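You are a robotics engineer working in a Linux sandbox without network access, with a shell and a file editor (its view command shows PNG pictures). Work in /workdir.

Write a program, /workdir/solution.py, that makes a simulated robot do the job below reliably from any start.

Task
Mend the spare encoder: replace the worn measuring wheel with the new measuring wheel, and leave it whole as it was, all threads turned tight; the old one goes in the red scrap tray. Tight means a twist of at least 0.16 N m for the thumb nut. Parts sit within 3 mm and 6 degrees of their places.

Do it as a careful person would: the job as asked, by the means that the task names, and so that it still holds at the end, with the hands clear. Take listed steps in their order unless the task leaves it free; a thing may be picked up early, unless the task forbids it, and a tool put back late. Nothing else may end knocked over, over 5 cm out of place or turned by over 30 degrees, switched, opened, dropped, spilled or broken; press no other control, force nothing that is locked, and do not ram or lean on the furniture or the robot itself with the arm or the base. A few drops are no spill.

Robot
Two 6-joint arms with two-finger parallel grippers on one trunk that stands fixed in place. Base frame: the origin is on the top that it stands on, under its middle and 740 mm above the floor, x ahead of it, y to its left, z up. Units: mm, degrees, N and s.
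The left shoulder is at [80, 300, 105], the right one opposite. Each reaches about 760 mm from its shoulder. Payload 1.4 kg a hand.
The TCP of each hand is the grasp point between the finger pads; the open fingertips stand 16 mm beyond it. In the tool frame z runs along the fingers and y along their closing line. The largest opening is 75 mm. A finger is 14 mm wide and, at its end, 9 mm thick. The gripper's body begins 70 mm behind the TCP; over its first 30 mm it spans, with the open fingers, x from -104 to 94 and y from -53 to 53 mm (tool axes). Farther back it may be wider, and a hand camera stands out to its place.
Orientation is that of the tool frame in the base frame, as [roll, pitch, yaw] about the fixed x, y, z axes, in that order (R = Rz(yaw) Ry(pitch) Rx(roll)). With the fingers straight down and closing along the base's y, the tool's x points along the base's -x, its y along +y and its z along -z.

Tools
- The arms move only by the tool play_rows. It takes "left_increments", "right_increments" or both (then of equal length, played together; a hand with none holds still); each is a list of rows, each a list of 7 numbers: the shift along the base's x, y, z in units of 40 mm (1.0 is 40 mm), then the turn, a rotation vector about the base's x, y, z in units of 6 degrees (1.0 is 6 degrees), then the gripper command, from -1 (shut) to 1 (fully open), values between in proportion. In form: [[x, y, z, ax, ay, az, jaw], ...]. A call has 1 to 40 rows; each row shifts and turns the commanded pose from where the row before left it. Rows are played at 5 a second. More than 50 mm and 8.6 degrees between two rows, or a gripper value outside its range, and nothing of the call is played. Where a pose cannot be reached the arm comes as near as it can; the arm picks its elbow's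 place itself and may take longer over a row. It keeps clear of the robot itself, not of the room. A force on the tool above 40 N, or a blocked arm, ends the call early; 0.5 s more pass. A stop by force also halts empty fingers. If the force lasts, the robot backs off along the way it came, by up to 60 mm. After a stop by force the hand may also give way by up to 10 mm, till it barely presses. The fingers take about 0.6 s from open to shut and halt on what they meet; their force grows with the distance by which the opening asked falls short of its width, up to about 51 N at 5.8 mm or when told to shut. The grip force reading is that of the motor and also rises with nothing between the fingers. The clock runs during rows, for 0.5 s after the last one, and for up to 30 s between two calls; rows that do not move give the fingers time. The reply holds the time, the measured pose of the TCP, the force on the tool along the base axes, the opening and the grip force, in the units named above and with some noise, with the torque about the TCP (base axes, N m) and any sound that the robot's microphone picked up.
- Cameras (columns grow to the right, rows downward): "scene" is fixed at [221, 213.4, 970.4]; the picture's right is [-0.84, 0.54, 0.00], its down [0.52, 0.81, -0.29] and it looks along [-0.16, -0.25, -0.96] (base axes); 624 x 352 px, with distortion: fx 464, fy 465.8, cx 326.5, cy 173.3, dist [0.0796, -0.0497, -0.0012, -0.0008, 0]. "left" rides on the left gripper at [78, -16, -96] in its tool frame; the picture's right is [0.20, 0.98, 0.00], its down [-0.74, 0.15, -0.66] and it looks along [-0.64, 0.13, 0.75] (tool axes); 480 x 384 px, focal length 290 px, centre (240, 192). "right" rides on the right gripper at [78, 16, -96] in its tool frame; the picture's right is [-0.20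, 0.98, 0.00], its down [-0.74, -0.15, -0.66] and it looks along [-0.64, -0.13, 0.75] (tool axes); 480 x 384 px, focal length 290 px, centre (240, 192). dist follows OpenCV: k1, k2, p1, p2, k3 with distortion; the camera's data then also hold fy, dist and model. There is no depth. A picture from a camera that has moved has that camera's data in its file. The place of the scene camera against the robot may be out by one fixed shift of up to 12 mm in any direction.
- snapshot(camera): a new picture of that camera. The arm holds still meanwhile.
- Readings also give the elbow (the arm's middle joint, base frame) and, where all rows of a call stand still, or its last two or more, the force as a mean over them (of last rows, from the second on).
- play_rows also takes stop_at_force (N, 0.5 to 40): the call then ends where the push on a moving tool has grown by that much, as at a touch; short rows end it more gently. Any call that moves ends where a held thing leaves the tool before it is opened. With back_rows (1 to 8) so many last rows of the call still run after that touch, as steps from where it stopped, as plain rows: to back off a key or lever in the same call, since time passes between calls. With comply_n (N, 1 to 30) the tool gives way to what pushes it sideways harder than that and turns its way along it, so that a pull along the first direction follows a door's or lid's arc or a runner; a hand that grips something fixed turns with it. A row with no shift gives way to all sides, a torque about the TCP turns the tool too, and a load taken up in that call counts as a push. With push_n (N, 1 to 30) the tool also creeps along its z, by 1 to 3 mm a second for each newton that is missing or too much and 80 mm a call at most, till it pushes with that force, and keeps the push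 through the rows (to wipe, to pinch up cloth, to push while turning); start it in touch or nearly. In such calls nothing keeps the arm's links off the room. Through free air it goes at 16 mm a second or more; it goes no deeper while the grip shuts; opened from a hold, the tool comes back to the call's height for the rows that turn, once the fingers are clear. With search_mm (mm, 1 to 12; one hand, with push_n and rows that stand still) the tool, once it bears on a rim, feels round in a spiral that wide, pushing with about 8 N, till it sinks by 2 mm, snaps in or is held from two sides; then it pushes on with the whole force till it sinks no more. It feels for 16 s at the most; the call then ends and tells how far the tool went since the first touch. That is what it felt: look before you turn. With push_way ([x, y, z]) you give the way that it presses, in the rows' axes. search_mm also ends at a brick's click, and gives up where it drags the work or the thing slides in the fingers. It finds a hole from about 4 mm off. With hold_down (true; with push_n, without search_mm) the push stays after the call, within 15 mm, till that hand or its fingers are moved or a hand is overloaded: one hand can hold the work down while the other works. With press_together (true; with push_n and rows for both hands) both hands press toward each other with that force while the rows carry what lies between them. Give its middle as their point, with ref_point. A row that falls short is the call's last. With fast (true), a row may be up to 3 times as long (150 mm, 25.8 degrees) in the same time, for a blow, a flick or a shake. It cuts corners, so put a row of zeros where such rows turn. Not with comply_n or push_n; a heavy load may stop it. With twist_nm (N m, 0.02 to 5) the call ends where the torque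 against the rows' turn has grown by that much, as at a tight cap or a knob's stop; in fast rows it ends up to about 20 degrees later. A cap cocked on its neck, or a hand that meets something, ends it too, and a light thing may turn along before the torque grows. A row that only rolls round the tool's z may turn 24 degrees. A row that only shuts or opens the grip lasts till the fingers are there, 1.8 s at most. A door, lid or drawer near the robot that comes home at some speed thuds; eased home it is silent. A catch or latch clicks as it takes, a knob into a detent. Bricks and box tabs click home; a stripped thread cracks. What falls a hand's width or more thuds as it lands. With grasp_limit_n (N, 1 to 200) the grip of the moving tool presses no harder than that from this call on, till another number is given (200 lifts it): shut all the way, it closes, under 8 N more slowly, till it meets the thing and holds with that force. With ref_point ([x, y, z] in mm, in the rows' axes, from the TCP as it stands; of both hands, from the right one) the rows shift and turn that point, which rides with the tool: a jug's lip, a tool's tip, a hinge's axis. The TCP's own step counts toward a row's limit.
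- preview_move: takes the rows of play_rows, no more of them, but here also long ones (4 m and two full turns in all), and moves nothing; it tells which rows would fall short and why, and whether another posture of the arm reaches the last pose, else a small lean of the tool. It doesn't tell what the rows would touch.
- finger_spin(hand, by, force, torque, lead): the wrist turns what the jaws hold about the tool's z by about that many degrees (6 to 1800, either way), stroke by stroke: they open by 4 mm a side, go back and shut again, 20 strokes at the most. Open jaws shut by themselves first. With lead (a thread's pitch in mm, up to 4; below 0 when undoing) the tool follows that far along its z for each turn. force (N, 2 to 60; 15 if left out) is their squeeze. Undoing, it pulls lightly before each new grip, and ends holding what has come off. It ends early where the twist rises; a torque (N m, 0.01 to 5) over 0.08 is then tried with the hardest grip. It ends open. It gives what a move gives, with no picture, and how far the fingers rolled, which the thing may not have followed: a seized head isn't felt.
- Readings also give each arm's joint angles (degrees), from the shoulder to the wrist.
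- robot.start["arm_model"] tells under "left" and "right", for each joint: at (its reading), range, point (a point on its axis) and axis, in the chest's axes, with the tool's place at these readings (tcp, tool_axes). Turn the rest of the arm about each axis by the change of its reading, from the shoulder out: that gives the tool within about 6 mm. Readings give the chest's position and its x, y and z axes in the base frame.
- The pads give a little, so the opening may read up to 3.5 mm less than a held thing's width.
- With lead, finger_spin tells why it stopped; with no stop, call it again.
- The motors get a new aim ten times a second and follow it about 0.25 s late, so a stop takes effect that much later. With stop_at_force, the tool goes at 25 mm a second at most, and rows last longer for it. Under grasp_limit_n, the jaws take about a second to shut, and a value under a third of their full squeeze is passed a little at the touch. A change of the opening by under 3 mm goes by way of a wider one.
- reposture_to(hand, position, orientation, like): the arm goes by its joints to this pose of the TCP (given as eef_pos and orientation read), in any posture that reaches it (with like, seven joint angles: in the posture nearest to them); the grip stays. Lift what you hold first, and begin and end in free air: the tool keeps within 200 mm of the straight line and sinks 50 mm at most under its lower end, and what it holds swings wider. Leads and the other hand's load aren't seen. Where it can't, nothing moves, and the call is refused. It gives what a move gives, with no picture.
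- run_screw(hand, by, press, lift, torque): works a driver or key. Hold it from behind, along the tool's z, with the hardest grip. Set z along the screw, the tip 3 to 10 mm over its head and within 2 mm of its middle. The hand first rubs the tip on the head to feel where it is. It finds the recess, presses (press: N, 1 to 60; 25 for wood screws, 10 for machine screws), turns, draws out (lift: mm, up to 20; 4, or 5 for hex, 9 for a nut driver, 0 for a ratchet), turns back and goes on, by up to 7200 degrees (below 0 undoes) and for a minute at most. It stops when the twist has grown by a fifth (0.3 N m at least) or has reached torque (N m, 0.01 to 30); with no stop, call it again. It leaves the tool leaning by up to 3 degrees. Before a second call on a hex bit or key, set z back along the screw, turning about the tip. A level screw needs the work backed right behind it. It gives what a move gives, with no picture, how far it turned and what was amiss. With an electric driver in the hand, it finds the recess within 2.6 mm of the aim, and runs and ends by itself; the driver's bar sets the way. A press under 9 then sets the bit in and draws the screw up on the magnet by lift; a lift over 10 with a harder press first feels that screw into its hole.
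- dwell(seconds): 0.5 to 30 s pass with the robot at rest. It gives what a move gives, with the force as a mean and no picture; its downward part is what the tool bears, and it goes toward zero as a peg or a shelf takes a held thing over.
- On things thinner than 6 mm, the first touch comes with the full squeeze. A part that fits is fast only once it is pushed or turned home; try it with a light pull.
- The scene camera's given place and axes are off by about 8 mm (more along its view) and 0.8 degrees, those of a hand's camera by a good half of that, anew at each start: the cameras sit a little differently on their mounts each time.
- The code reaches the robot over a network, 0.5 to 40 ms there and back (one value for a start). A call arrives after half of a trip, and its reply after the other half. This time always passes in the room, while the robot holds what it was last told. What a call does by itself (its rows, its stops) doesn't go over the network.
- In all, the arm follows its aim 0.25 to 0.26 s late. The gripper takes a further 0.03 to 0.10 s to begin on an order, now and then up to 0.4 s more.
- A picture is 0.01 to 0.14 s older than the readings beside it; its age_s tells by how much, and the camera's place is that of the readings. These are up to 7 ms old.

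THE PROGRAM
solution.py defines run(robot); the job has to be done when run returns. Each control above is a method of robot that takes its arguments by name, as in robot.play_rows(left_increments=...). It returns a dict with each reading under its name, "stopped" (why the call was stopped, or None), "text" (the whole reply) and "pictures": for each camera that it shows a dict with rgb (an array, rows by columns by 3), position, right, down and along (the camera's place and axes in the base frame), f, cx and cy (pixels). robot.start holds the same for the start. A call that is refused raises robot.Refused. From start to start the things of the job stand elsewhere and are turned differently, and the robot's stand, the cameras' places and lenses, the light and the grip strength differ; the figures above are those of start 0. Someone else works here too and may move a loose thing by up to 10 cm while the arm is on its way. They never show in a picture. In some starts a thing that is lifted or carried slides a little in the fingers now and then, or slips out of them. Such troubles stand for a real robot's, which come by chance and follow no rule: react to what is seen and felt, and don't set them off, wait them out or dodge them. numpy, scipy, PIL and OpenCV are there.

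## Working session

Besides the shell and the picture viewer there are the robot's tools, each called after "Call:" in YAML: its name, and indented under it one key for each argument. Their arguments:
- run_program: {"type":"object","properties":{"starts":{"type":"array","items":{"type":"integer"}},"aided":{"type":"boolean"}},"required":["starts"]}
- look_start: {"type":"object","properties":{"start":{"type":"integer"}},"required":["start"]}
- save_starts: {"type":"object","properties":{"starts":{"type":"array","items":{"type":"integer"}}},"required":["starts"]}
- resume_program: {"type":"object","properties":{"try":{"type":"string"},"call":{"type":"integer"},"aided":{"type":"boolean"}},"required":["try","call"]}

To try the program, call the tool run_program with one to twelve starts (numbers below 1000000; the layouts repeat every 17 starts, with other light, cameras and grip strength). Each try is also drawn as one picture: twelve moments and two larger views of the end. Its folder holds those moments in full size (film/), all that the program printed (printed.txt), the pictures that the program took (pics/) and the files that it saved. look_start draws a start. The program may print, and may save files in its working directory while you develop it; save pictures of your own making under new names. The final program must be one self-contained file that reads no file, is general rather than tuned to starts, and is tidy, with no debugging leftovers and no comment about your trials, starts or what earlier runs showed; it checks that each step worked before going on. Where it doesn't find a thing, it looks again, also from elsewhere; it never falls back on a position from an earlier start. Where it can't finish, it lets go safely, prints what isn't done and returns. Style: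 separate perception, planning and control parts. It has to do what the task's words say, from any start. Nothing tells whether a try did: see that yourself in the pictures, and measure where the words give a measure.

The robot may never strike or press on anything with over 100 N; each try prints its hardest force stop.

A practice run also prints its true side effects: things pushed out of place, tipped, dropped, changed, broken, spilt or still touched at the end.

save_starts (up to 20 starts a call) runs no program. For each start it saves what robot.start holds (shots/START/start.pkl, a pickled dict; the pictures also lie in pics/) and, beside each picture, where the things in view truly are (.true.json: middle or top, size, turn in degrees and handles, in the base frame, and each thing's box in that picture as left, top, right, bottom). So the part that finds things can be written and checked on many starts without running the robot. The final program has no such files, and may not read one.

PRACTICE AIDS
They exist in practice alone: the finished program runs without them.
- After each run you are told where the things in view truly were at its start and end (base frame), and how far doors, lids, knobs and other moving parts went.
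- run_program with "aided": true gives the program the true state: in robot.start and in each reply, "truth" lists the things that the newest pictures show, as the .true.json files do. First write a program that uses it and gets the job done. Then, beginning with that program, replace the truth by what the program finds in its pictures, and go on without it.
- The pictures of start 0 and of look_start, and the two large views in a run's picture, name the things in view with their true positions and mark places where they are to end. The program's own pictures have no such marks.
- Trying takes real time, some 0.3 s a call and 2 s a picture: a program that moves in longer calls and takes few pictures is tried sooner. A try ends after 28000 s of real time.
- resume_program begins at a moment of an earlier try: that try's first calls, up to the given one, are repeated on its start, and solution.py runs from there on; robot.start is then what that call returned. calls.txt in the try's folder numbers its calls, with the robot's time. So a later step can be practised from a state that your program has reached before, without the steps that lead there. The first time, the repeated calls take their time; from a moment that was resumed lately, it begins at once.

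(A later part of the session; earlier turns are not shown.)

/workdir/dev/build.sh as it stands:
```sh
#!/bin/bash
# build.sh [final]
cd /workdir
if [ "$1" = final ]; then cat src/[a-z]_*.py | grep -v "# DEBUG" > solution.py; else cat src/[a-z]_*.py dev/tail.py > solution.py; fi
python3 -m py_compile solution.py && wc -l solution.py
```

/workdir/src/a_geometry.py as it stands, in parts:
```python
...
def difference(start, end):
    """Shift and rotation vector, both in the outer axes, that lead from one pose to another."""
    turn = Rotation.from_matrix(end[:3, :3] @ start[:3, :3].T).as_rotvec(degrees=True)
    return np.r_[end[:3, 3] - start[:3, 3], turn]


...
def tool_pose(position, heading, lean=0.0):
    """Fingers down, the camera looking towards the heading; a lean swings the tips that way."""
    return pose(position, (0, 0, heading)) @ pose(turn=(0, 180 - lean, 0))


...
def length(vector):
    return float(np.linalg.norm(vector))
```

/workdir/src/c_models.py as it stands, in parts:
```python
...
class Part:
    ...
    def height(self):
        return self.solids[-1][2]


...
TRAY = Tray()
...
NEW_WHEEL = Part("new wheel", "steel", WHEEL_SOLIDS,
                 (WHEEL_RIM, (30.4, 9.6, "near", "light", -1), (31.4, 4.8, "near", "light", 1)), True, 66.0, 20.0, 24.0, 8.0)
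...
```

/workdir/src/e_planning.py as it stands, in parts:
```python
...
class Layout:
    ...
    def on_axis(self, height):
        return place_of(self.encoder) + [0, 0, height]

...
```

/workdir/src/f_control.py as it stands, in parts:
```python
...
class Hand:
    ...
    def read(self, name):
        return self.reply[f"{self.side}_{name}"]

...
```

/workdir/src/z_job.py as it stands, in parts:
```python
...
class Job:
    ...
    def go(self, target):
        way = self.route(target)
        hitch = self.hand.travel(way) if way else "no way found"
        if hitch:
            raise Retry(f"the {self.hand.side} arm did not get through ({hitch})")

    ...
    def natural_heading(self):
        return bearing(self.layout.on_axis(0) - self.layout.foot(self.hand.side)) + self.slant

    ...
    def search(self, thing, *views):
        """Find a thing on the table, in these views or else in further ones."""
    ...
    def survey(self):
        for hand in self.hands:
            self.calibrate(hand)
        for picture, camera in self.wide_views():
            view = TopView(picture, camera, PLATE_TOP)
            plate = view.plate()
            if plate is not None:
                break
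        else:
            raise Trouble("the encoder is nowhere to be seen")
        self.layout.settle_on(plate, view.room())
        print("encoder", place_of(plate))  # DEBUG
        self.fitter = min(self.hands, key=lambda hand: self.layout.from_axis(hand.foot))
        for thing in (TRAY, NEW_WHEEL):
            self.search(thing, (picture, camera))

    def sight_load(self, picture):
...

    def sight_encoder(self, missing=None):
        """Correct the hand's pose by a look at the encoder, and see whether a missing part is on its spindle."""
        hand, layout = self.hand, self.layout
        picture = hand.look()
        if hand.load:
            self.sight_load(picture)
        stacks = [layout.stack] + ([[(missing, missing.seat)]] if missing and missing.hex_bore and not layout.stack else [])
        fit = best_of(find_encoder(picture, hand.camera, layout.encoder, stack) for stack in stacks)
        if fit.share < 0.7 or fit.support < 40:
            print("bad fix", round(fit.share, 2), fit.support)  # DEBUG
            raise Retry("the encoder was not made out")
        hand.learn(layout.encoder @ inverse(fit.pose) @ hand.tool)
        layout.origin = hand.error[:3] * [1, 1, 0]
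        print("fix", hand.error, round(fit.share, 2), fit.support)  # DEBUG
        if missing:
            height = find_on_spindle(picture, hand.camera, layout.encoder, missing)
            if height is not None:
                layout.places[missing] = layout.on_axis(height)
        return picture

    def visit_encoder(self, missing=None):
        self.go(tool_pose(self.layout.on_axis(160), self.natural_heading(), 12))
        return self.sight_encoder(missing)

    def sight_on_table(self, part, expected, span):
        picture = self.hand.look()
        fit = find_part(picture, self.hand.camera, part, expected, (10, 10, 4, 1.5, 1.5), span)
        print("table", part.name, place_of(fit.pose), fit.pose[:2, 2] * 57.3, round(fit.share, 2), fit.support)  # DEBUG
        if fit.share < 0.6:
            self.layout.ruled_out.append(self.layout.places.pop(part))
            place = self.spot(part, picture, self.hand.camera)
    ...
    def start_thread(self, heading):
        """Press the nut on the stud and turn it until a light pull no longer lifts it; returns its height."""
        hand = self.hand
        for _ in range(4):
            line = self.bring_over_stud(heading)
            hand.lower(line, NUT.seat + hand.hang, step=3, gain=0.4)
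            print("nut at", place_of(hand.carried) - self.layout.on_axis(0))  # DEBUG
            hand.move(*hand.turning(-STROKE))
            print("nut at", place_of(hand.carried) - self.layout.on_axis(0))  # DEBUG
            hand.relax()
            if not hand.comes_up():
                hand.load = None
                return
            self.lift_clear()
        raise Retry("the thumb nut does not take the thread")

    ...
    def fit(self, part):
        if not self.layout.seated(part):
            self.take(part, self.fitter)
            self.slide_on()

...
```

```bash
cd /workdir && cat src/e_planning.py src/f_control.py
```

```text
# =====================================================================================
# Planning: grips, routes and places to lay things down
# =====================================================================================

LOW_TRAVEL = 45.0           # least height of the fingertips or the load on the way
AMPLE_GAP = 20.0

# Balls (x, y, z, radius) that fill one half of the gripper, its camera and the wrist.
GRIPPER_BALLS = [(-12, 30, -20, 18), (-30, 28, -50, 25), (-80, 28, -90, 25), (-25, 28, -90, 25),
                 (-45, 0, -150, 35), (-45, 0, -240, 60), (78, 12, -96, 22)]


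def opening_for(part):
    return min(part.grip_width + 16, 75.0)


def stance_for(part, lean):
    """The tool's pose, at heading 0, for holding a part whose underside is at the origin."""
    return tool_pose((0, 0, part.grip_height), 0, lean) @ pose((0, 0, -PAD_MIDDLE))


def stance_with(hold):
    """The tool's pose, at heading 0, that keeps a held part upright at the origin."""
    return pose(turn=(0, 0, -heading_of(inverse(hold)))) @ inverse(hold)


def tool_at(place, heading, stance):
    return pose(place, (0, 0, heading)) @ stance


def square_heading(heading, flat):
    """The nearest heading at which the pads lie parallel to a hexagon with a flat facing this way."""
    return heading + wrapped(flat - 90 - heading, 60)


def clearance(tool, opening, obstacles):
    """The least gap between the hand and upright cylinders (x, y, radius, top)."""
    half = np.array([(0, opening / 2 + 5, 8, 8), *GRIPPER_BALLS])
    balls = np.vstack([half, half * [1, -1, 1, 1]])
    centres = carry(tool, balls[:, :3])[:, None]
    beside = np.linalg.norm(centres[..., :2] - obstacles[:, :2], axis=-1) - obstacles[:, 2]
    above = centres[..., 2] - obstacles[:, 3]
    gaps = np.where((beside > 0) & (above > 0), np.hypot(beside, above), np.maximum(beside, above))
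    return float((gaps - balls[:, 3:]).min())


class Layout:
    """What is known about where things are, in the frame in which the encoder was first seen."""

    def __init__(self, feet):
        self.feet, self.origin = feet, np.zeros(3)      # the arms' feet in the base frame, and that frame's place
        self.encoder, self.room = None, None
        self.places = {}
        self.ruled_out = []                             # places where a thing was sought in vain

    def settle_on(self, encoder, room):
        self.encoder, self.room = encoder, room
        self.places = {part: self.on_axis(part.seat) for part in (WORN_WHEEL, WASHER, NUT)}

    def foot(self, side):
        return self.feet[side] + self.origin

    def on_axis(self, height):
        return place_of(self.encoder) + [0, 0, height]

    def from_axis(self, places):
        return np.linalg.norm(np.asarray(places)[..., :2] - self.encoder[:2, 3], axis=-1)

    @property
    def shaft_flat(self):
        return bearing(self.encoder[:3, 1])

    def on_spindle(self, part):
        return part in self.places and self.from_axis(self.places[part]) < 6

    def seated(self, part):
        return self.on_spindle(part) and self.places[part][2] < part.seat + 3

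    def in_tray(self, part):
        return length((self.places[part] - self.places[TRAY])[:2]) < TRAY.radius - part.radius + 5

    @property
    def stack(self):
        """The parts on the spindle with their heights, the lowest first."""
        return sorted(((part, place[2]) for part, place in self.places.items() if self.on_spindle(part)),
                      key=lambda pair: pair[1])

    def off_robot(self, places):
        """Whether these places are clear of the trunk and of the arms' base plates."""
        clear = np.linalg.norm(places - self.origin[:2], axis=-1) > 55
        for side in self.feet:
            across, along = np.moveaxis(np.abs(places - self.foot(side)[:2]), -1, 0)
            clear &= np.hypot(across, np.maximum(along - 65, 0)) > 36
        return clear

    def obstacles(self, part, place):
        """Upright cylinders (x, y, radius, top) to keep off when holding a part at this place."""
        rows = [(*self.origin[:2], 40, 1000), (*self.encoder[:2, 3], PLATE_HALF[1], PLATE_TOP)]
        rows += [(*self.encoder[:2, 3], radius, top) for radius, _, top in encoder_solids(self.stack)]
        rows += [(*carry(self.encoder, (*screw, 0))[:2], 10, PLATE_TOP + 3) for screw in PLATE_SCREWS]
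        for side in self.feet:
            x, y, _ = self.foot(side)
            rows += [(x, y, 60, 160), (x, y - 65 * np.sign(y), 45, 70)]
        rows += [(*spot[:2], thing.radius, spot[2] + thing.height) for thing, spot in self.places.items()
                 if thing is not part and length((spot - place)[:2]) > thing.radius]
        return np.array(rows)

    def approaches(self, side, part, place, stances, flat=None):
        """Tool poses for holding a part at this place, the roomiest and most natural first.

        The first stance is preferred.  A wheel sits most firmly with the pads parallel to a flat of its bore.
        """
        natural, obstacles = bearing(place - self.foot(side)), self.obstacles(part, place)
        headings = np.arange(-120, 121, 15) + (natural if flat is None else square_heading(natural, flat))
        ranked = []
        for rank, stance in enumerate(stances):
            for heading in headings[np.abs(headings - natural) < 110]:
                tool = tool_at(place, heading, stance)
                askew = 0 if flat is None else abs(square_heading(heading, flat) - heading)
                gap = min(clearance(tool, opening_for(part), obstacles), AMPLE_GAP)
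                ranked.append((gap - 0.05 * abs(heading - natural) - 0.3 * askew - 7 * min(rank, 1), tool))
        return [tool for _, tool in sorted(ranked, key=lambda entry: -entry[0])]

    def safe_height(self, place, hang):
        """Height at which a TCP with something hanging this far below it passes over a place."""
        if self.encoder is None:
            return hang + NUT.seat + NUT.height + 12
        top = max(top for _, _, top in encoder_solids(self.stack))
        return hang + float(np.interp(self.from_axis(place), (75, 145), (top + 12, LOW_TRAVEL)))

    def routes(self, side, start, target, hang):
        """Ways up from the start, round the arm's foot and down to the target, the most direct first."""
        def polar(tool):
            out, heading = place_of(tool) - foot, heading_of(tool)
            lean = difference(pose(), inverse(tool_pose((0, 0, 0), heading)) @ tool)[3:]
            return np.r_[length(out[:2]), bearing(out), wrapped(heading - bearing(out)), lean]

        foot = self.foot(side)
        first, last = polar(start), polar(target)
        count = min(30, 2 + int(max(length(place_of(target) - place_of(start)) / 25, abs(last[2] - first[2]) / 15)))
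        lean_pace = 4 if start[2, 3] > target[2, 3] else 0.25       # low down the wrist is freest
        for swing_pace, roll_pace in ((1, 1), (0.4, 1), (2.5, 1), (1, 0.3), (1, 3), (0.4, 3), (2.5, 0.3)):
            poses = []
            for share in np.linspace(0, 1, count):
                paces = np.array([1, swing_pace, roll_pace, *[lean_pace] * 3])
                radius, swing, roll, *lean = first + (last - first) * share ** paces
                place = foot + radius * direction(swing)
                place[2] = max(np.interp(share, (0, 1), (start[2, 3], target[2, 3])), self.safe_height(place, hang))
                poses.append(tool_pose(place, swing + roll) @ pose(turn=lean))
            yield poses + [target]

    def parking_place(self, *sides):
        """A bare place out in front of the robot, not far from the encoder, that these arms reach."""
        cells = TopView.GRID
        reaches = np.array([np.linalg.norm(cells - self.foot(side)[:2], axis=-1) for side in sides])
        room = np.min([self.room] + [np.linalg.norm(cells - spot[:2], axis=-1) - 1.4 * thing.radius
                                     for thing, spot in self.places.items()], axis=0)
        usable = (reaches.min(0) > 210) & (reaches.max(0) < 450) & (self.from_axis(cells) > 135) & (room > 35)
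        usable &= cells[..., 0] > self.origin[0] + 170
        if not usable.any():
            raise Trouble("there is no room to lay a part down")
        merit = np.where(usable, 3 * np.minimum(room, 65) - self.from_axis(cells) - 0.3 * reaches.max(0), -np.inf)
        return np.r_[cells[np.unravel_index(merit.argmax(), merit.shape)], 0.0]
# =====================================================================================
# Control: one hand, moved in the true frame
# =====================================================================================

FULL_OPENING, SHUT = 75.0, 0.0
ROW_SHIFT, ROW_TURN, MOST_ROWS = 40.0, 6.0, 40
MOST_LEAD = np.array([10, 10, 20, 4, 4, 4])
TOUCH_LEAD = 6.0            # the arm presses with about 1 N for each mm by which the command leads
BACKLASH = 10.0             # lead that friction may swallow where the way reverses


def between(start, end, shift_step, turn_step):
    """Evenly spaced poses after start, up to end."""
    change = difference(start, end)
    count = max(1, int(np.ceil(max(length(change[:3]) / shift_step, length(change[3:]) / turn_step))))
    return [nudged(start, change[:3] * k / count, change[3:] * k / count) for k in range(1, count + 1)]


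class Hand:
    """An arm with its gripper and camera."""

    def __init__(self, robot, side):
        self.robot, self.side, self.reply = robot, side, robot.start
        self.foot = np.array(robot.start["arm_model"][side]["point"][0], float) * [1, 1, 0]
        self.rest = self.command = self.reading
        self.asked_opening = FULL_OPENING
        self.mount = designed_mount(side)
        self.error, self.error_bearing = np.zeros(6), 0.0       # how far the tool truly lies from its reading
        self.lag = None                                         # how far it trails the command on its way down
        self.droop = 8.0                                        # and on its way up
        self.load, self.hold = None, None                       # the part held, and its pose in the tool frame

    def read(self, name):
        return self.reply[f"{self.side}_{name}"]

    @property
    def reading(self):
        turn = Rotation.from_euler("xyz", self.read("orientation"), degrees=True).as_rotvec(degrees=True)
        return pose(self.read("eef_pos"), turn)

    @property
    def opening(self):
        return self.read("grip_width")

    @property
    def tool(self):
        return self._corrected(self.reading, 1)

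    @property
    def height(self):
        return self.tool[2, 3]

    @property
    def camera(self):
        return self.tool @ self.mount

    @property
    def aim(self):
        """The commanded pose in the true frame."""
        return self._corrected(self.command, 1)

    @property
    def carried(self):
        """The pose of the part held."""
        return self.tool @ self.hold

    @property
    def hang(self):
        """How far the fingertips or their load reach beyond the TCP."""
        return max(FINGER_REACH, self.hold[2, 3] if self.load else 0)

    def _corrected(self, tool, sign):
        """The error added or taken off; its tilt swings round with the arm."""
        swing = pose(turn=(0, 0, bearing(place_of(tool) - self.foot) - self.error_bearing))
        return nudged(tool, sign * self.error[:3], sign * carry(swing, self.error[3:]))

    def learn(self, true_tool):
        self.error = difference(self.reading, true_tool)
        self.error_bearing = bearing(place_of(self.reading) - self.foot)

    def look(self, with_fingers=False):
        picture = Picture(self.robot.snapshot(camera=self.side)["pictures"][self.side])
        if not with_fingers:
            cover_fingers(picture, self.mount, self.opening)
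        return picture

    def _rows(self, steps):
        rows, last = [], self.command
        for target, opening in steps:
            command = self._corrected(target, -1)
            change = difference(last, command) / ([ROW_SHIFT] * 3 + [ROW_TURN] * 3)
            rows.append([*change.round(6).tolist(), float(np.clip(2 * opening / FULL_OPENING - 1, -1, 1))])
            last = command
        return {f"{self.side}_increments": rows}, last

    def play(self, steps, **options):
        """Play (true pose, opening) rows; returns why the call was cut short, or None."""
        for first in range(0, len(steps), MOST_ROWS):
            batch = steps[first:first + MOST_ROWS]
            rows, self.command = self._rows(batch)
            self.asked_opening = batch[-1][1]
            self.reply = self.robot.play_rows(**rows, **options)
            hitch = self.reply["stopped"] or ("out of reach" if "out of reach" in self.reply["text"] else None)
            if hitch:
                self.command = self.reading
            if self.load and self.opening < self.load.grip_width - 9:
                part, self.load = self.load, None
                raise Retry(f"the {part.name} slipped out of the fingers")
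            if hitch:
                return hitch
        return None

    def _steps(self, targets, speed, opening=None):
        steps, last = [], self.aim
        for target in targets:
            steps += between(last, target, speed / 5, 8.0)
            last = target
        return [(step, self.asked_opening if opening is None else opening) for step in steps]

    def reaches(self, *targets):
        """Whether the arm can pass through these poses."""
        rows, _ = self._rows([(target, self.asked_opening) for target in targets])
        return "short" not in self.robot.preview_move(**rows)["text"]

    def move(self, *targets, speed=120.0, **options):
        return self.play(self._steps(targets, speed), **options)

    def travel(self, route):
        self.lag = None
        return self.move(*route, speed=150)

    def grip(self, opening, **options):
        return self.play([(self.aim, opening)] * 2, **options)

    def grasp(self, part, place):
        """Shut on a part that has this pose."""
        self.grip(SHUT)
        if not -6 < self.opening - part.grip_width < 2.5:
            self.grip(opening_for(part))
            raise Retry(f"the fingers missed the {part.name}")
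        self.load, self.hold = part, inverse(self.tool) @ place
        self.hold[1, 3] = 0.0

    def release(self):
        self.relax()
        part, self.load = self.load, None
        self.grip(opening_for(part))

    def _steer(self, target, shift, gain):
        """Move the command by a shift and by a share of what the tool misses the target by."""
        lead = difference(target, self.aim) + gain * difference(self.tool, target)
        lead = np.clip(lead, -MOST_LEAD, MOST_LEAD)
        lead[2] = self.aim[2, 3] + shift - target[2, 3]
        return self.move(nudged(target, lead[:3], lead[3:]))

    def settle(self, target, within=0.8, degrees=0.8, tries=5):
        """Lead the command on until friction has let the tool come to the target."""
        for _ in range(tries):
            miss = difference(self.tool, target)
            if length(miss[:2]) < within and abs(miss[2]) < 2 * within and length(miss[3:]) < degrees:
                return
            self._steer(target, 0.8 * miss[2], 0.8)

    def lower(self, line, height, step=4.0, gain=0.7):
        """Go down to a height along the vertical through a pose; tells whether something stopped the tool."""
        moving, first_lag = False, self.height - self.aim[2, 3] + BACKLASH
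        while self.height > height + 0.5:
            pressing = self.height - self.aim[2, 3] - (first_lag if self.lag is None else self.lag)
            if pressing > TOUCH_LEAD:
                return True
            before, drop = self.height, min(step, self.height - height)
            drop = drop if moving else max(drop, 2.0)
            if self._steer(line, -drop, gain if pressing < 2 else 0):
                return True
            moving = before - self.height > 0.7 * drop
            if moving:
                self.lag = self.height - self.aim[2, 3]
        return False

    @property
    def surplus(self):
        """How much farther the command has gone down than the tool has followed it."""
        return self.height - self.aim[2, 3] - (self.lag or 0)

    def relax(self):
        """Take the command back so far that the tool bears on nothing."""
        if self.surplus > 0:
            self.move(raised(self.aim, self.surplus + 1))

    def ease_off(self):
        """Lift the tool just clear of what it bears on, since fingers that scrape the table jolt the arm."""
        if self.surplus > 1.5:
            clear = self.height + 1.2
            self.relax()
            for _ in range(8):
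                if self.height > clear:
                    break
                self.move(raised(self.aim, 1.5))

    def rise(self, height, speed=50.0):
        """Go straight up to at least this height; tells whether the tool got there."""
        self.lag = None
        while self.height < height and self.aim[2, 3] - self.height < 20:
            goal = max(height + self.droop, self.aim[2, 3] + height - self.height) + 1
            if self.move(raised(self.aim, goal - self.aim[2, 3]), speed=speed):
                break
        return self.height > height - 3

    def wiggle(self, shift, roll, tilt):
        """Circle, roll and rock the load while it bears on something, to let it find its way."""
        centre, pivot = self.aim, place_of(self.aim @ self.hold)
        poses = [nudged(centre, size * shift * direction(60.0 * k),
                        size * tilt * direction(-45.0 * k) + [0, 0, size * roll * np.sin(k * np.pi / 6)], pivot)
                 for k, size in enumerate(np.interp(np.arange(25), (0, 3, 20, 24), (0, 1, 1, 0)))]
        self.play([(step, self.asked_opening) for step in poses])

    def roll_till_it_sinks(self):
        """Turn a hexagonal bore that bears on its shaft until the two match."""
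        start = self.height
        for _ in range(16):
            self.move(*self.turning(4))
            if start - self.height > 2:
                return

    def turning(self, angle, rate=8.0):
        """Poses that turn the command about the upright axis of what is held, following the thread."""
        centre = place_of(self.aim) + (place_of(self.carried) - place_of(self.tool) if self.load else 0)
        count = int(np.ceil(abs(angle) / rate))
        return [nudged(self.aim, (0, 0, PITCH * turn / 360), (0, 0, turn), centre)
                for turn in np.linspace(0, angle, count + 1)[1:]]

    def regrip(self, target, lead, opening):
        """Open, roll back to the target and shut again; returns a better lead for the next time."""
        self.load = None
        self.play([(self.aim, opening)] + self._steps([nudged(target, lead[:3], lead[3:])], 120, opening))
        lead = np.clip(lead + 0.6 * difference(self.tool, target), -MOST_LEAD, MOST_LEAD)
        self.settle(target, 2.0, 2.5, tries=2)
        self.grip(SHUT)
        return lead

    def comes_up(self):
        """Pull lightly on what is held; tells whether it followed."""
        start, before = self.aim, self.height
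        self.move(raised(start, 14), speed=25)
        print("rise", round(self.height - before, 1))  # DEBUG
        if self.height - before > 4:
            return True
        self.move(start)
        return False

    def outlines(self):
        """Point sets whose hulls hold the gripper and the arm's links."""
        cube = np.array([[x, y, z] for x in (-1, 1) for y in (-1, 1) for z in (-1, 1)])
        elbow, wrist = np.array(self.read("elbow")), carry(self.tool, (-45, 0, -240))
        return [carry(self.tool, cube * (140, 75, 130) + (10, 0, -110)),
                np.vstack([self.foot + 45 * cube, elbow + 50 * cube]), np.vstack([elbow + 50 * cube, wrist + 50 * cube])]
```

```bash
cd /workdir && python3 - <<'EOF'
import re
p='src/z_job.py'; s=open(p).read()
s=s.replace('''    def sight_encoder(self, missing=None):
''','''    def sight_encoder(self, missing=None, least_support=40):
''')
s=s.replace("if fit.share < 0.7 or fit.support < 40:","if fit.share < 0.7 or fit.support < least_support:")
s=s.replace('''    def visit_encoder(self, missing=None):
        self.go(tool_pose(self.layout.on_axis(160), self.natural_heading(), 12))
        return self.sight_encoder(missing)
''','''    def visit_encoder(self, missing=None):
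        """Look at the encoder from above, and once more if the hand proves to be far from there."""
        for least_support in (20, 40):
            self.go(tool_pose(self.layout.on_axis(160), self.natural_heading(), 12))
            believed = self.hand.tool
            picture = self.sight_encoder(missing, least_support)
            if length(difference(believed, self.hand.tool)[:2]) < 15:
                break
        return picture
''')
s=s.replace('''until a light pull no longer lifts it; returns its height."""''','''until a light pull no longer lifts it."""''')
s=s.replace('''        for thing in (TRAY, NEW_WHEEL):
            self.search(thing, (picture, camera))
''','''        for thing in (TRAY, NEW_WHEEL):
            self.search(thing, (picture, camera))
''')
open(p,'w').write(s)
EOF
dev/build.sh && cat dev/t11.py | head -50; cat dev/load.py; cat dev/at.py; cat dev/t21.py
```

```text
1534 solution.py
exec(open('/workdir/dev/load.py').read())
import json,time
tiles=[]
for i in range(37):
    s=pickle.load(open(f'/workdir/shots/{i}/start.pkl','rb'))
    t=json.load(open(glob.glob(f'/workdir/shots/{i}/pics/*scene*.true.json')[0])); t=t['things'] if isinstance(t,dict) else t
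    T={x['name'][:3]:np.array(x.get('centre',x.get('top'))) for x in t}
    pic=Picture(s['pictures']['scene']); cam=pic.stated_pose; t0=time.time()
    v=TopView(pic,cam,10); E=v.plate()
    if E is None: print(i,'no plate'); E=pose((130,30,0))
    off=place_of(E)-[130,30,0]
    cover_solids(pic,cam,E,[(70,0,10),(40,10,78),(20,78,121)])
    ok=lambda g:(np.linalg.norm(g,axis=-1)>70)&(np.hypot(g[...,0]-60,np.maximum(235-np.abs(g[...,1]),0))>36)
    v2=TopView(pic,cam,12); w=v2.spot('steel',31,ok); r=TopView(pic,cam,20).spot('red',TRAY_RADIUS,ok)
    print(i,off[:2],round(bearing(E[:3,0]),1),'wheel',None if w is None else (w-off-T['new'])[:2],'tray',None if r is None else (r-off-T['scr'])[:2],round(time.time()-t0,2))
    if i in (0,3,5,9,13,16,21,30,33): 
        tiles.append((np.dstack([v2.likeness('red')+v2.likeness('brass'),v2.likeness('steel')+v2.likeness('brass'),v.likeness('blue')+.6*(v.room()>45)]).clip(0,1)*255*(.4+.6*v2.known[...,None])).astype(np.uint8))
save(tiles,3)
import glob,sys,types,pickle
src=''.join(open(f).read() for f in sorted(glob.glob('/workdir/src/[a-y]_*.py')))
exec(compile(src,'all','exec'))
np.set_printoptions(precision=2,suppress=True,linewidth=170)
def shots(path):
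    L=pickle.load(open(path,'rb')); out=[]; last=None
    for n,k,o in L:
        if 'left_eef_pos' in o: last=o
        if n=='snapshot': out.append((k['camera'],last,o['pictures'][k['camera']],o.get('truth')))
    return L[0][2],out
def reading(r,h):
    m=pose(r[h+'_eef_pos']); m[:3,:3]=Rotation.from_euler('xyz',r[h+'_orientation'],degrees=True).as_matrix(); return m
def draw(pic,cam,items,box=None,k=2.5,S=None,gamma=0.7):
    """items: [(model,pose)]"""
    im=(255*(pic.rgb/255)**gamma).astype(np.uint8)
    cx,cy,h=box or (240,192,240); S=S or int(2*h*k); k=S/(2*h); o=np.array([cx-h,cy-h])
    im=cv2.warpAffine(im,np.array([[k,0,-o[0]*k],[0,k,-o[1]*k]]),(S,S),flags=cv2.INTER_CUBIC)
    for (m,p),col in zip(items,[(0,255,0),(255,0,255),(0,255,255)]):
        for e,px,n in visible_edges(pic,m,inverse(cam)@p):
            for q in px: cv2.circle(im,tuple(((q-o)*k*8).round().astype(int)),6,col,-1,cv2.LINE_AA,3)
    return im
def save(tiles,cols,path='/workdir/dev/v.png'):
    while len(tiles)%cols: tiles.append(tiles[0]*0)
    cv2.imwrite(path,np.vstack([np.hstack(tiles[i:i+cols]) for i in range(0,len(tiles),cols)])[:,:,::-1])
"""at.py run idx idx ... : montage of the snapshots with these log indices"""
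import sys,pickle,numpy as np,cv2
L=pickle.load(open(f'/workdir/runs/{sys.argv[1]}/log.pkl','rb')); tiles=[]
for a in sys.argv[2:]:
    p=a.split(':'); i=int(p[0]); n,k,o=L[i]; im=o['pictures'][k['camera']]['rgb']
    if len(p)>1:
        cx,cy,h=map(int,p[1].split(',')); s=400/(2*h)
        im=cv2.warpAffine(np.ascontiguousarray(im),np.array([[s,0,-(cx-h)*s],[0,s,-(cy-h)*s]]),(400,400),flags=cv2.INTER_CUBIC)
    t=np.zeros((400,480,3),np.uint8); 
    if im.shape[1]>480: im=cv2.resize(im,(480,int(480*im.shape[0]/im.shape[1])))
    t[:im.shape[0],:im.shape[1]]=im; cv2.putText(t,a,(3,14),0,0.5,(0,255,0)); tiles.append(t)
c=3 if len(tiles)>2 else len(tiles)
while len(tiles)%c: tiles.append(tiles[0]*0)
cv2.imwrite('/workdir/dev/v.png',np.vstack([np.hstack(tiles[i:i+c]) for i in range(0,len(tiles),c)])[:,:,::-1])
exec(open('/workdir/dev/load.py').read())
def ctx(run,i):
    L=pickle.load(open(f'runs/{run}/log.pkl','rb')); n,k,o=L[i]; side=k['camera']
    last=[x[2] for x in L[:i] if 'left_eef_pos' in x[2]][-1]
    mount=find_mount(Picture(L[0][2]['pictures'][side]),side,75.0).pose
    pic=Picture(o['pictures'][side]); cover_fingers(pic,mount,last[side+'_grip_width'])
    return pic,reading(last,side),mount,o.get('truth')
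if __name__=='__main__':
  tiles=[]
  for run,i,err,stack in (('015_start3',275,[3.2,2.8,-3.7,1.2,-.7,-1.8],[NEW_WHEEL]),('015_start7',512,[-8.1,16.1,-4.6,3.2,3.2,.9],[NEW_WHEEL,WASHER]),('015_start10',336,[-1.6,6,-3.2,.7,-.5,1.1],[NEW_WHEEL,WASHER])):
    pic,T,mount,tr=ctx(run,i)
    L=pickle.load(open(f'runs/{run}/log.pkl','rb')); sp=Picture(L[1][2]['pictures']['scene']); enc=TopView(sp,sp.stated_pose,10).plate()
    cam=nudged(T,err[:3],err[3:])@mount
    if len(stack)>1: cover_solids(pic,mount,pose((-1,0,22),(0,180,0)),NUT.solids)
    fit=find_encoder(pic,cam,enc,stack); print(fit.share,fit.support,difference(enc,fit.pose))
    tiles.append(draw(pic,cam,[(encoder_model(stack),fit.pose),(encoder_model(stack),enc)],box=(240,130,130),S=520))
  save(tiles,3)
```

Call:
run_program:
  starts: [7,101,104,110,111,113,114,115,116,117,118,119]
  aided: true

```text
start 7: the program ran to its end; ended at 699 s after 436 calls; force stops 0; side effects: none; picture: runs/019_start7/film.png
truly, at the start (base frame, mm): new measuring wheel middle [32.0, 167.0, 12.0], turned -81.0 degrees; thumb nut middle [130.0, 30.0, 111.0], turned -90.0 degrees; worn measuring wheel middle [130.0, 30.0, 78.0], turned -90.0 degrees; red scrap tray top [203.0, -133.0, 4.0], turned -91.0 degrees; scrap tray middle [203.0, -133.0, 14.0], turned -91.0 degrees
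truly, at the end (base frame, mm): new measuring wheel middle [130.0, 30.0, 78.0], turned 29.0 degrees; clamp washer middle [130.0, 30.0, 95.0], turned -103.0 degrees; thumb nut middle [130.0, 30.0, 111.0], turned 0.0 degrees; worn measuring wheel middle [206.0, -132.0, 16.0], turned -101.0 degrees; red scrap tray top [203.0, -133.0, 4.0], turned -91.0 degrees; scrap tray middle [203.0, -133.0, 14.0], turned -91.0 degrees
Setback: the new wheel has slid in the fingers.
Done: the new wheel is on, the thumb nut is tight and the worn wheel is in the tray.

start 101: the program ran to its end; ended at 680 s after 474 calls; force stops 0; side effects: none; picture: runs/019_start101/film.png
truly, at the start (base frame, mm): new measuring wheel middle [45.0, 153.0, 12.0], turned -36.0 degrees; thumb nut middle [130.0, 30.0, 111.0], turned -90.0 degrees; worn measuring wheel middle [130.0, 30.0, 78.0], turned -90.0 degrees; red scrap tray top [167.0, -160.0, 4.0], turned -97.0 degrees; scrap tray middle [167.0, -160.0, 14.0], turned -97.0 degrees
truly, at the end (base frame, mm): new measuring wheel middle [130.0, 30.0, 78.0], turned 29.0 degrees; clamp washer middle [130.0, 30.0, 95.0], turned -68.0 degrees; thumb nut middle [130.0, 30.0, 111.0], turned 82.0 degrees; worn measuring wheel middle [182.0, -169.0, 16.0], turned -147.0 degrees; red scrap tray top [167.0, -160.0, 4.0], turned -97.0 degrees; scrap tray middle [167.0, -160.0, 14.0], turned -97.0 degrees
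Setback: the washer is not where it was.
Setback: the thumb nut has slid in the fingers.
Done: the new wheel is on, the thumb nut is tight and the worn wheel is in the tray.

start 104: the program ran to its end; ended at 364 s after 628 calls; force stops 0; side effects: none; picture: runs/019_start104/film.png
truly, at the start (base frame, mm): new measuring wheel middle [172.0, 182.0, 12.0], turned -63.0 degrees; thumb nut middle [130.0, 30.0, 111.0], turned -90.0 degrees; worn measuring wheel middle [130.0, 30.0, 78.0], turned -90.0 degrees; red scrap tray top [228.0, -104.0, 4.0], turned -117.0 degrees; scrap tray middle [228.0, -104.0, 14.0], turned -117.0 degrees
truly, at the end (base frame, mm): new measuring wheel middle [154.0, 277.0, 12.0], turned -58.0 degrees; clamp washer middle [309.0, 34.0, 5.0], turned -75.0 degrees; thumb nut middle [257.0, 101.0, 11.0], turned -1.0 degrees; worn measuring wheel middle [231.0, -98.0, 16.0], turned -104.0 degrees; red scrap tray top [228.0, -104.0, 4.0], turned -117.0 degrees; scrap tray middle [228.0, -104.0, 14.0], turned -117.0 degrees
Setback: the new wheel is not where it was.
Setback: what looks like the new wheel lies out of reach.
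Setback: the new wheel is not where it was.
Setback: the right arm did not get through (no way found).
Setback: the right arm did not get through (no way found).
Setback: the right arm did not get through (no way found).
Setback: the right arm did not get through (no way found).
Setback: the right arm did not get through (no way found).
Stopped: it failed 8 times.  Not done: fit the new wheel; refit the washer; tighten the thumb nut

start 110: the program ran to its end; ended at 382 s after 651 calls; force stops 0; side effects: wheel worn was dropped, not set down; picture: runs/019_start110/film.png
truly, at the start (base frame, mm): new measuring wheel middle [25.0, 147.0, 12.0], turned -57.0 degrees; thumb nut middle [130.0, 30.0, 111.0], turned -90.0 degrees; worn measuring wheel middle [130.0, 30.0, 78.0], turned -90.0 degrees; red scrap tray top [245.0, -125.0, 4.0], turned -105.0 degrees; scrap tray middle [245.0, -125.0, 14.0], turned -105.0 degrees
truly, at the end (base frame, mm): new measuring wheel middle [25.0, 147.0, 12.0], turned -57.0 degrees; clamp washer middle [257.0, 76.0, 5.0], turned -73.0 degrees; thumb nut middle [204.0, 147.0, 11.0], turned -17.0 degrees; worn measuring wheel middle [194.0, -15.0, 20.0], turned -83.0 degrees; red scrap tray top [247.0, -127.0, 4.0], turned -106.0 degrees; scrap tray middle [247.0, -127.0, 14.0], turned -106.0 degrees
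Setback: the worn wheel slipped out of the fingers.
Setback: the worn wheel is not where it was.
Setback: what looks like the worn wheel lies out of reach.
Setback: the worn wheel is not where it was.
Setback: the worn wheel is not where it was.
Setback: the worn wheel is not where it was.
Setback: the worn wheel is not where it was.
Setback: the worn wheel is not where it was.
Stopped: it failed 8 times.  Not done: scrap the worn wheel; fit the new wheel; refit the washer; tighten the thumb nut

start 111: the program ran to its end; ended at 547 s after 401 calls; force stops 0; side effects: none; picture: runs/019_start111/film.png
truly, at the start (base frame, mm): new measuring wheel middle [191.0, 211.0, 12.0], turned -37.0 degrees; clamp washer middle [130.0, 30.0, 95.0], turned -90.0 degrees; thumb nut middle [130.0, 30.0, 111.0], turned -90.0 degrees; worn measuring wheel middle [130.0, 30.0, 78.0], turned -90.0 degrees; red scrap tray top [222.0, -174.0, 4.0], turned -104.0 degrees; scrap tray middle [222.0, -174.0, 14.0], turned -104.0 degrees
truly, at the end (base frame, mm): new measuring wheel middle [130.0, 30.0, 78.0], turned -149.0 degrees; clamp washer middle [218.0, 15.0, 14.0], turned -102.0 degrees; thumb nut middle [245.0, 109.0, 11.0], turned 2.0 degrees; worn measuring wheel middle [227.0, -172.0, 16.0], turned -110.0 degrees; red scrap tray top [222.0, -173.0, 4.0], turned -104.0 degrees; scrap tray middle [222.0, -173.0, 14.0], turned -104.0 degrees
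Setback: the washer slipped out of the fingers.
Setback: the washer is not where it was.
Setback: the washer is not where it was.
Setback: the washer is not where it was.
Setback: the washer is nowhere to be seen.
Setback: the washer is not where it was.
Setback: the washer is not where it was.
Setback: the washer is not where it was.
Setback: the washer is nowhere to be seen.
Stopped: it failed 8 times.  Not done: refit the washer; tighten the thumb nut

start 113: the program ran to its end; ended at 634 s after 394 calls; force stops 0; side effects: none; picture: runs/019_start113/film.png
truly, at the start (base frame, mm): new measuring wheel middle [217.0, 192.0, 12.0], turned -105.0 degrees; thumb nut middle [130.0, 30.0, 111.0], turned -90.0 degrees; worn measuring wheel middle [130.0, 30.0, 78.0], turned -90.0 degrees; red scrap tray top [222.0, -135.0, 4.0], turned -84.0 degrees; scrap tray middle [222.0, -135.0, 14.0], turned -84.0 degrees
truly, at the end (base frame, mm): new measuring wheel middle [130.0, 30.0, 78.0], turned -89.0 degrees; clamp washer middle [131.0, 30.0, 95.0], turned -95.0 degrees; thumb nut middle [130.0, 30.0, 111.0], turned 31.0 degrees; worn measuring wheel middle [222.0, -137.0, 16.0], turned -103.0 degrees; red scrap tray top [222.0, -135.0, 4.0], turned -84.0 degrees; scrap tray middle [222.0, -135.0, 14.0], turned -84.0 degrees
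Done: the new wheel is on, the thumb nut is tight and the worn wheel is in the tray.

start 114: the program ran to its end; ended at 683 s after 451 calls; force stops 0; side effects: none; picture: runs/019_start114/film.png
truly, at the start (base frame, mm): new measuring wheel middle [38.0, 120.0, 12.0], turned -104.0 degrees; clamp washer middle [130.0, 30.0, 95.0], turned -90.0 degrees; thumb nut middle [130.0, 30.0, 111.0], turned -90.0 degrees; worn measuring wheel middle [130.0, 30.0, 78.0], turned -90.0 degrees; red scrap tray top [198.0, -120.0, 4.0], turned -71.0 degrees; scrap tray middle [198.0, -120.0, 14.0], turned -71.0 degrees
truly, at the end (base frame, mm): new measuring wheel middle [130.0, 30.0, 78.0], turned -150.0 degrees; clamp washer middle [130.0, 30.0, 95.0], turned -87.0 degrees; thumb nut middle [130.0, 30.0, 111.0], turned 8.0 degrees; worn measuring wheel middle [202.0, -120.0, 16.0], turned -100.0 degrees; red scrap tray top [198.0, -120.0, 4.0], turned -71.0 degrees; scrap tray middle [198.0, -120.0, 14.0], turned -71.0 degrees
Setback: the washer does not go down the spindle.
Done: the new wheel is on, the thumb nut is tight and the worn wheel is in the tray.

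start 115: the program ran to its end; ended at 412 s after 452 calls; force stops 1, the hardest at 44 N; side effects: none; picture: runs/019_start115/film.png
truly, at the start (base frame, mm): new measuring wheel middle [14.0, 150.0, 12.0], turned -34.0 degrees; thumb nut middle [130.0, 30.0, 111.0], turned -90.0 degrees; worn measuring wheel middle [130.0, 30.0, 78.0], turned -90.0 degrees; red scrap tray top [229.0, -109.0, 4.0], turned -109.0 degrees; scrap tray middle [229.0, -109.0, 14.0], turned -109.0 degrees
truly, at the end (base frame, mm): new measuring wheel middle [130.0, 30.0, 78.0], turned 30.0 degrees; clamp washer middle [124.0, 47.0, 91.0], turned -107.0 degrees; thumb nut middle [218.0, 157.0, 11.0], turned -25.0 degrees; worn measuring wheel middle [232.0, -106.0, 16.0], turned -103.0 degrees; red scrap tray top [229.0, -109.0, 4.0], turned -109.0 degrees; scrap tray middle [229.0, -109.0, 14.0], turned -109.0 degrees
Setback: the left arm did not get through (no way found).
Setback: the left arm did not get through (no way found).
Setback: the left arm did not get through (no way found).
Setback: the left arm did not get through (no way found).
Setback: the left arm did not get through (no way found).
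Setback: the left arm did not get through (no way found).
Setback: the left arm did not get through (no way found).
Setback: the left arm did not get through (no way found).
Stopped: it failed 8 times.  Not done: refit the washer; tighten the thumb nut
The left hand could not be cleared: the left arm did not get through (no way found).

start 116: the program ran to its end; ended at 742 s after 399 calls; force stops 0; side effects: none; picture: runs/019_start116/film.png
truly, at the start (base frame, mm): new measuring wheel middle [12.0, 148.0, 12.0], turned -97.0 degrees; thumb nut middle [130.0, 30.0, 111.0], turned -90.0 degrees; worn measuring wheel middle [130.0, 30.0, 78.0], turned -90.0 degrees; red scrap tray top [172.0, -127.0, 4.0], turned -69.0 degrees; scrap tray middle [172.0, -127.0, 14.0], turned -69.0 degrees
truly, at the end (base frame, mm): new measuring wheel middle [130.0, 30.0, 78.0], turned 28.0 degrees; clamp washer middle [130.0, 30.0, 95.0], turned -101.0 degrees; thumb nut middle [130.0, 30.0, 111.0], turned 27.0 degrees; worn measuring wheel middle [175.0, -126.0, 16.0], turned -97.0 degrees; red scrap tray top [172.0, -127.0, 4.0], turned -69.0 degrees; scrap tray middle [172.0, -127.0, 14.0], turned -69.0 degrees
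Done: the new wheel is on, the thumb nut is tight and the worn wheel is in the tray.

start 117: the program ran to its end; ended at 698 s after 987 calls; force stops 0; side effects: none; picture: runs/019_start117/film.png
truly, at the start (base frame, mm): new measuring wheel middle [101.0, 147.0, 12.0], turned -67.0 degrees; clamp washer middle [130.0, 30.0, 95.0], turned -90.0 degrees; thumb nut middle [130.0, 30.0, 111.0], turned -90.0 degrees; worn measuring wheel middle [130.0, 30.0, 78.0], turned -90.0 degrees; red scrap tray top [219.0, -177.0, 4.0], turned -58.0 degrees; scrap tray middle [219.0, -177.0, 14.0], turned -58.0 degrees
truly, at the end (base frame, mm): new measuring wheel middle [130.0, 30.0, 78.0], turned -149.0 degrees; clamp washer middle [130.0, 31.0, 95.0], turned -98.0 degrees; thumb nut middle [130.0, 30.0, 111.0], turned 16.0 degrees; worn measuring wheel middle [229.0, -175.0, 16.0], turned -111.0 degrees; red scrap tray top [219.0, -177.0, 4.0], turned -58.0 degrees; scrap tray middle [219.0, -177.0, 14.0], turned -58.0 degrees
Setback: the new wheel slipped out of the fingers.
Setback: the left arm did not get through (stopped in row 3 (left hand): the held thing left the tool; the commanded pose is now the measured one).
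Setback: what looks like the new wheel lies out of reach.
Setback: what looks like the new wheel lies out of reach.
Done: the new wheel is on, the thumb nut is tight and the worn wheel is in the tray.

start 118: the program ran to its end; ended at 638 s after 404 calls; force stops 0; side effects: none; picture: runs/019_start118/film.png
truly, at the start (base frame, mm): new measuring wheel middle [45.0, 153.0, 12.0], turned -36.0 degrees; thumb nut middle [130.0, 30.0, 111.0], turned -90.0 degrees; worn measuring wheel middle [130.0, 30.0, 78.0], turned -90.0 degrees; red scrap tray top [167.0, -160.0, 4.0], turned -97.0 degrees; scrap tray middle [167.0, -160.0, 14.0], turned -97.0 degrees
truly, at the end (base frame, mm): new measuring wheel middle [130.0, 30.0, 78.0], turned -26.0 degrees; clamp washer middle [130.0, 30.0, 95.0], turned -96.0 degrees; thumb nut middle [130.0, 30.0, 111.0], turned 12.0 degrees; worn measuring wheel middle [176.0, -168.0, 16.0], turned -145.0 degrees; red scrap tray top [167.0, -160.0, 4.0], turned -97.0 degrees; scrap tray middle [167.0, -160.0, 14.0], turned -97.0 degrees
Setback: the washer is not where it was.
Done: the new wheel is on, the thumb nut is tight and the worn wheel is in the tray.

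start 119: the program ran to its end; ended at 711 s after 435 calls; force stops 0; side effects: none; picture: runs/019_start119/film.png
truly, at the start (base frame, mm): new measuring wheel middle [151.0, 184.0, 12.0], turned -57.0 degrees; thumb nut middle [130.0, 30.0, 111.0], turned -90.0 degrees; worn measuring wheel middle [130.0, 30.0, 78.0], turned -90.0 degrees; red scrap tray top [245.0, -165.0, 4.0], turned -91.0 degrees; scrap tray middle [245.0, -165.0, 14.0], turned -91.0 degrees
truly, at the end (base frame, mm): new measuring wheel middle [130.0, 30.0, 78.0], turned -31.0 degrees; clamp washer middle [130.0, 30.0, 95.0], turned -111.0 degrees; thumb nut middle [130.0, 30.0, 111.0], turned 2.0 degrees; worn measuring wheel middle [249.0, -167.0, 16.0], turned -115.0 degrees; red scrap tray top [245.0, -165.0, 4.0], turned -91.0 degrees; scrap tray middle [245.0, -165.0, 14.0], turned -91.0 degrees
Setback: the washer slipped out of the fingers.
Done: the new wheel is on, the thumb nut is tight and the worn wheel is in the tray.
```

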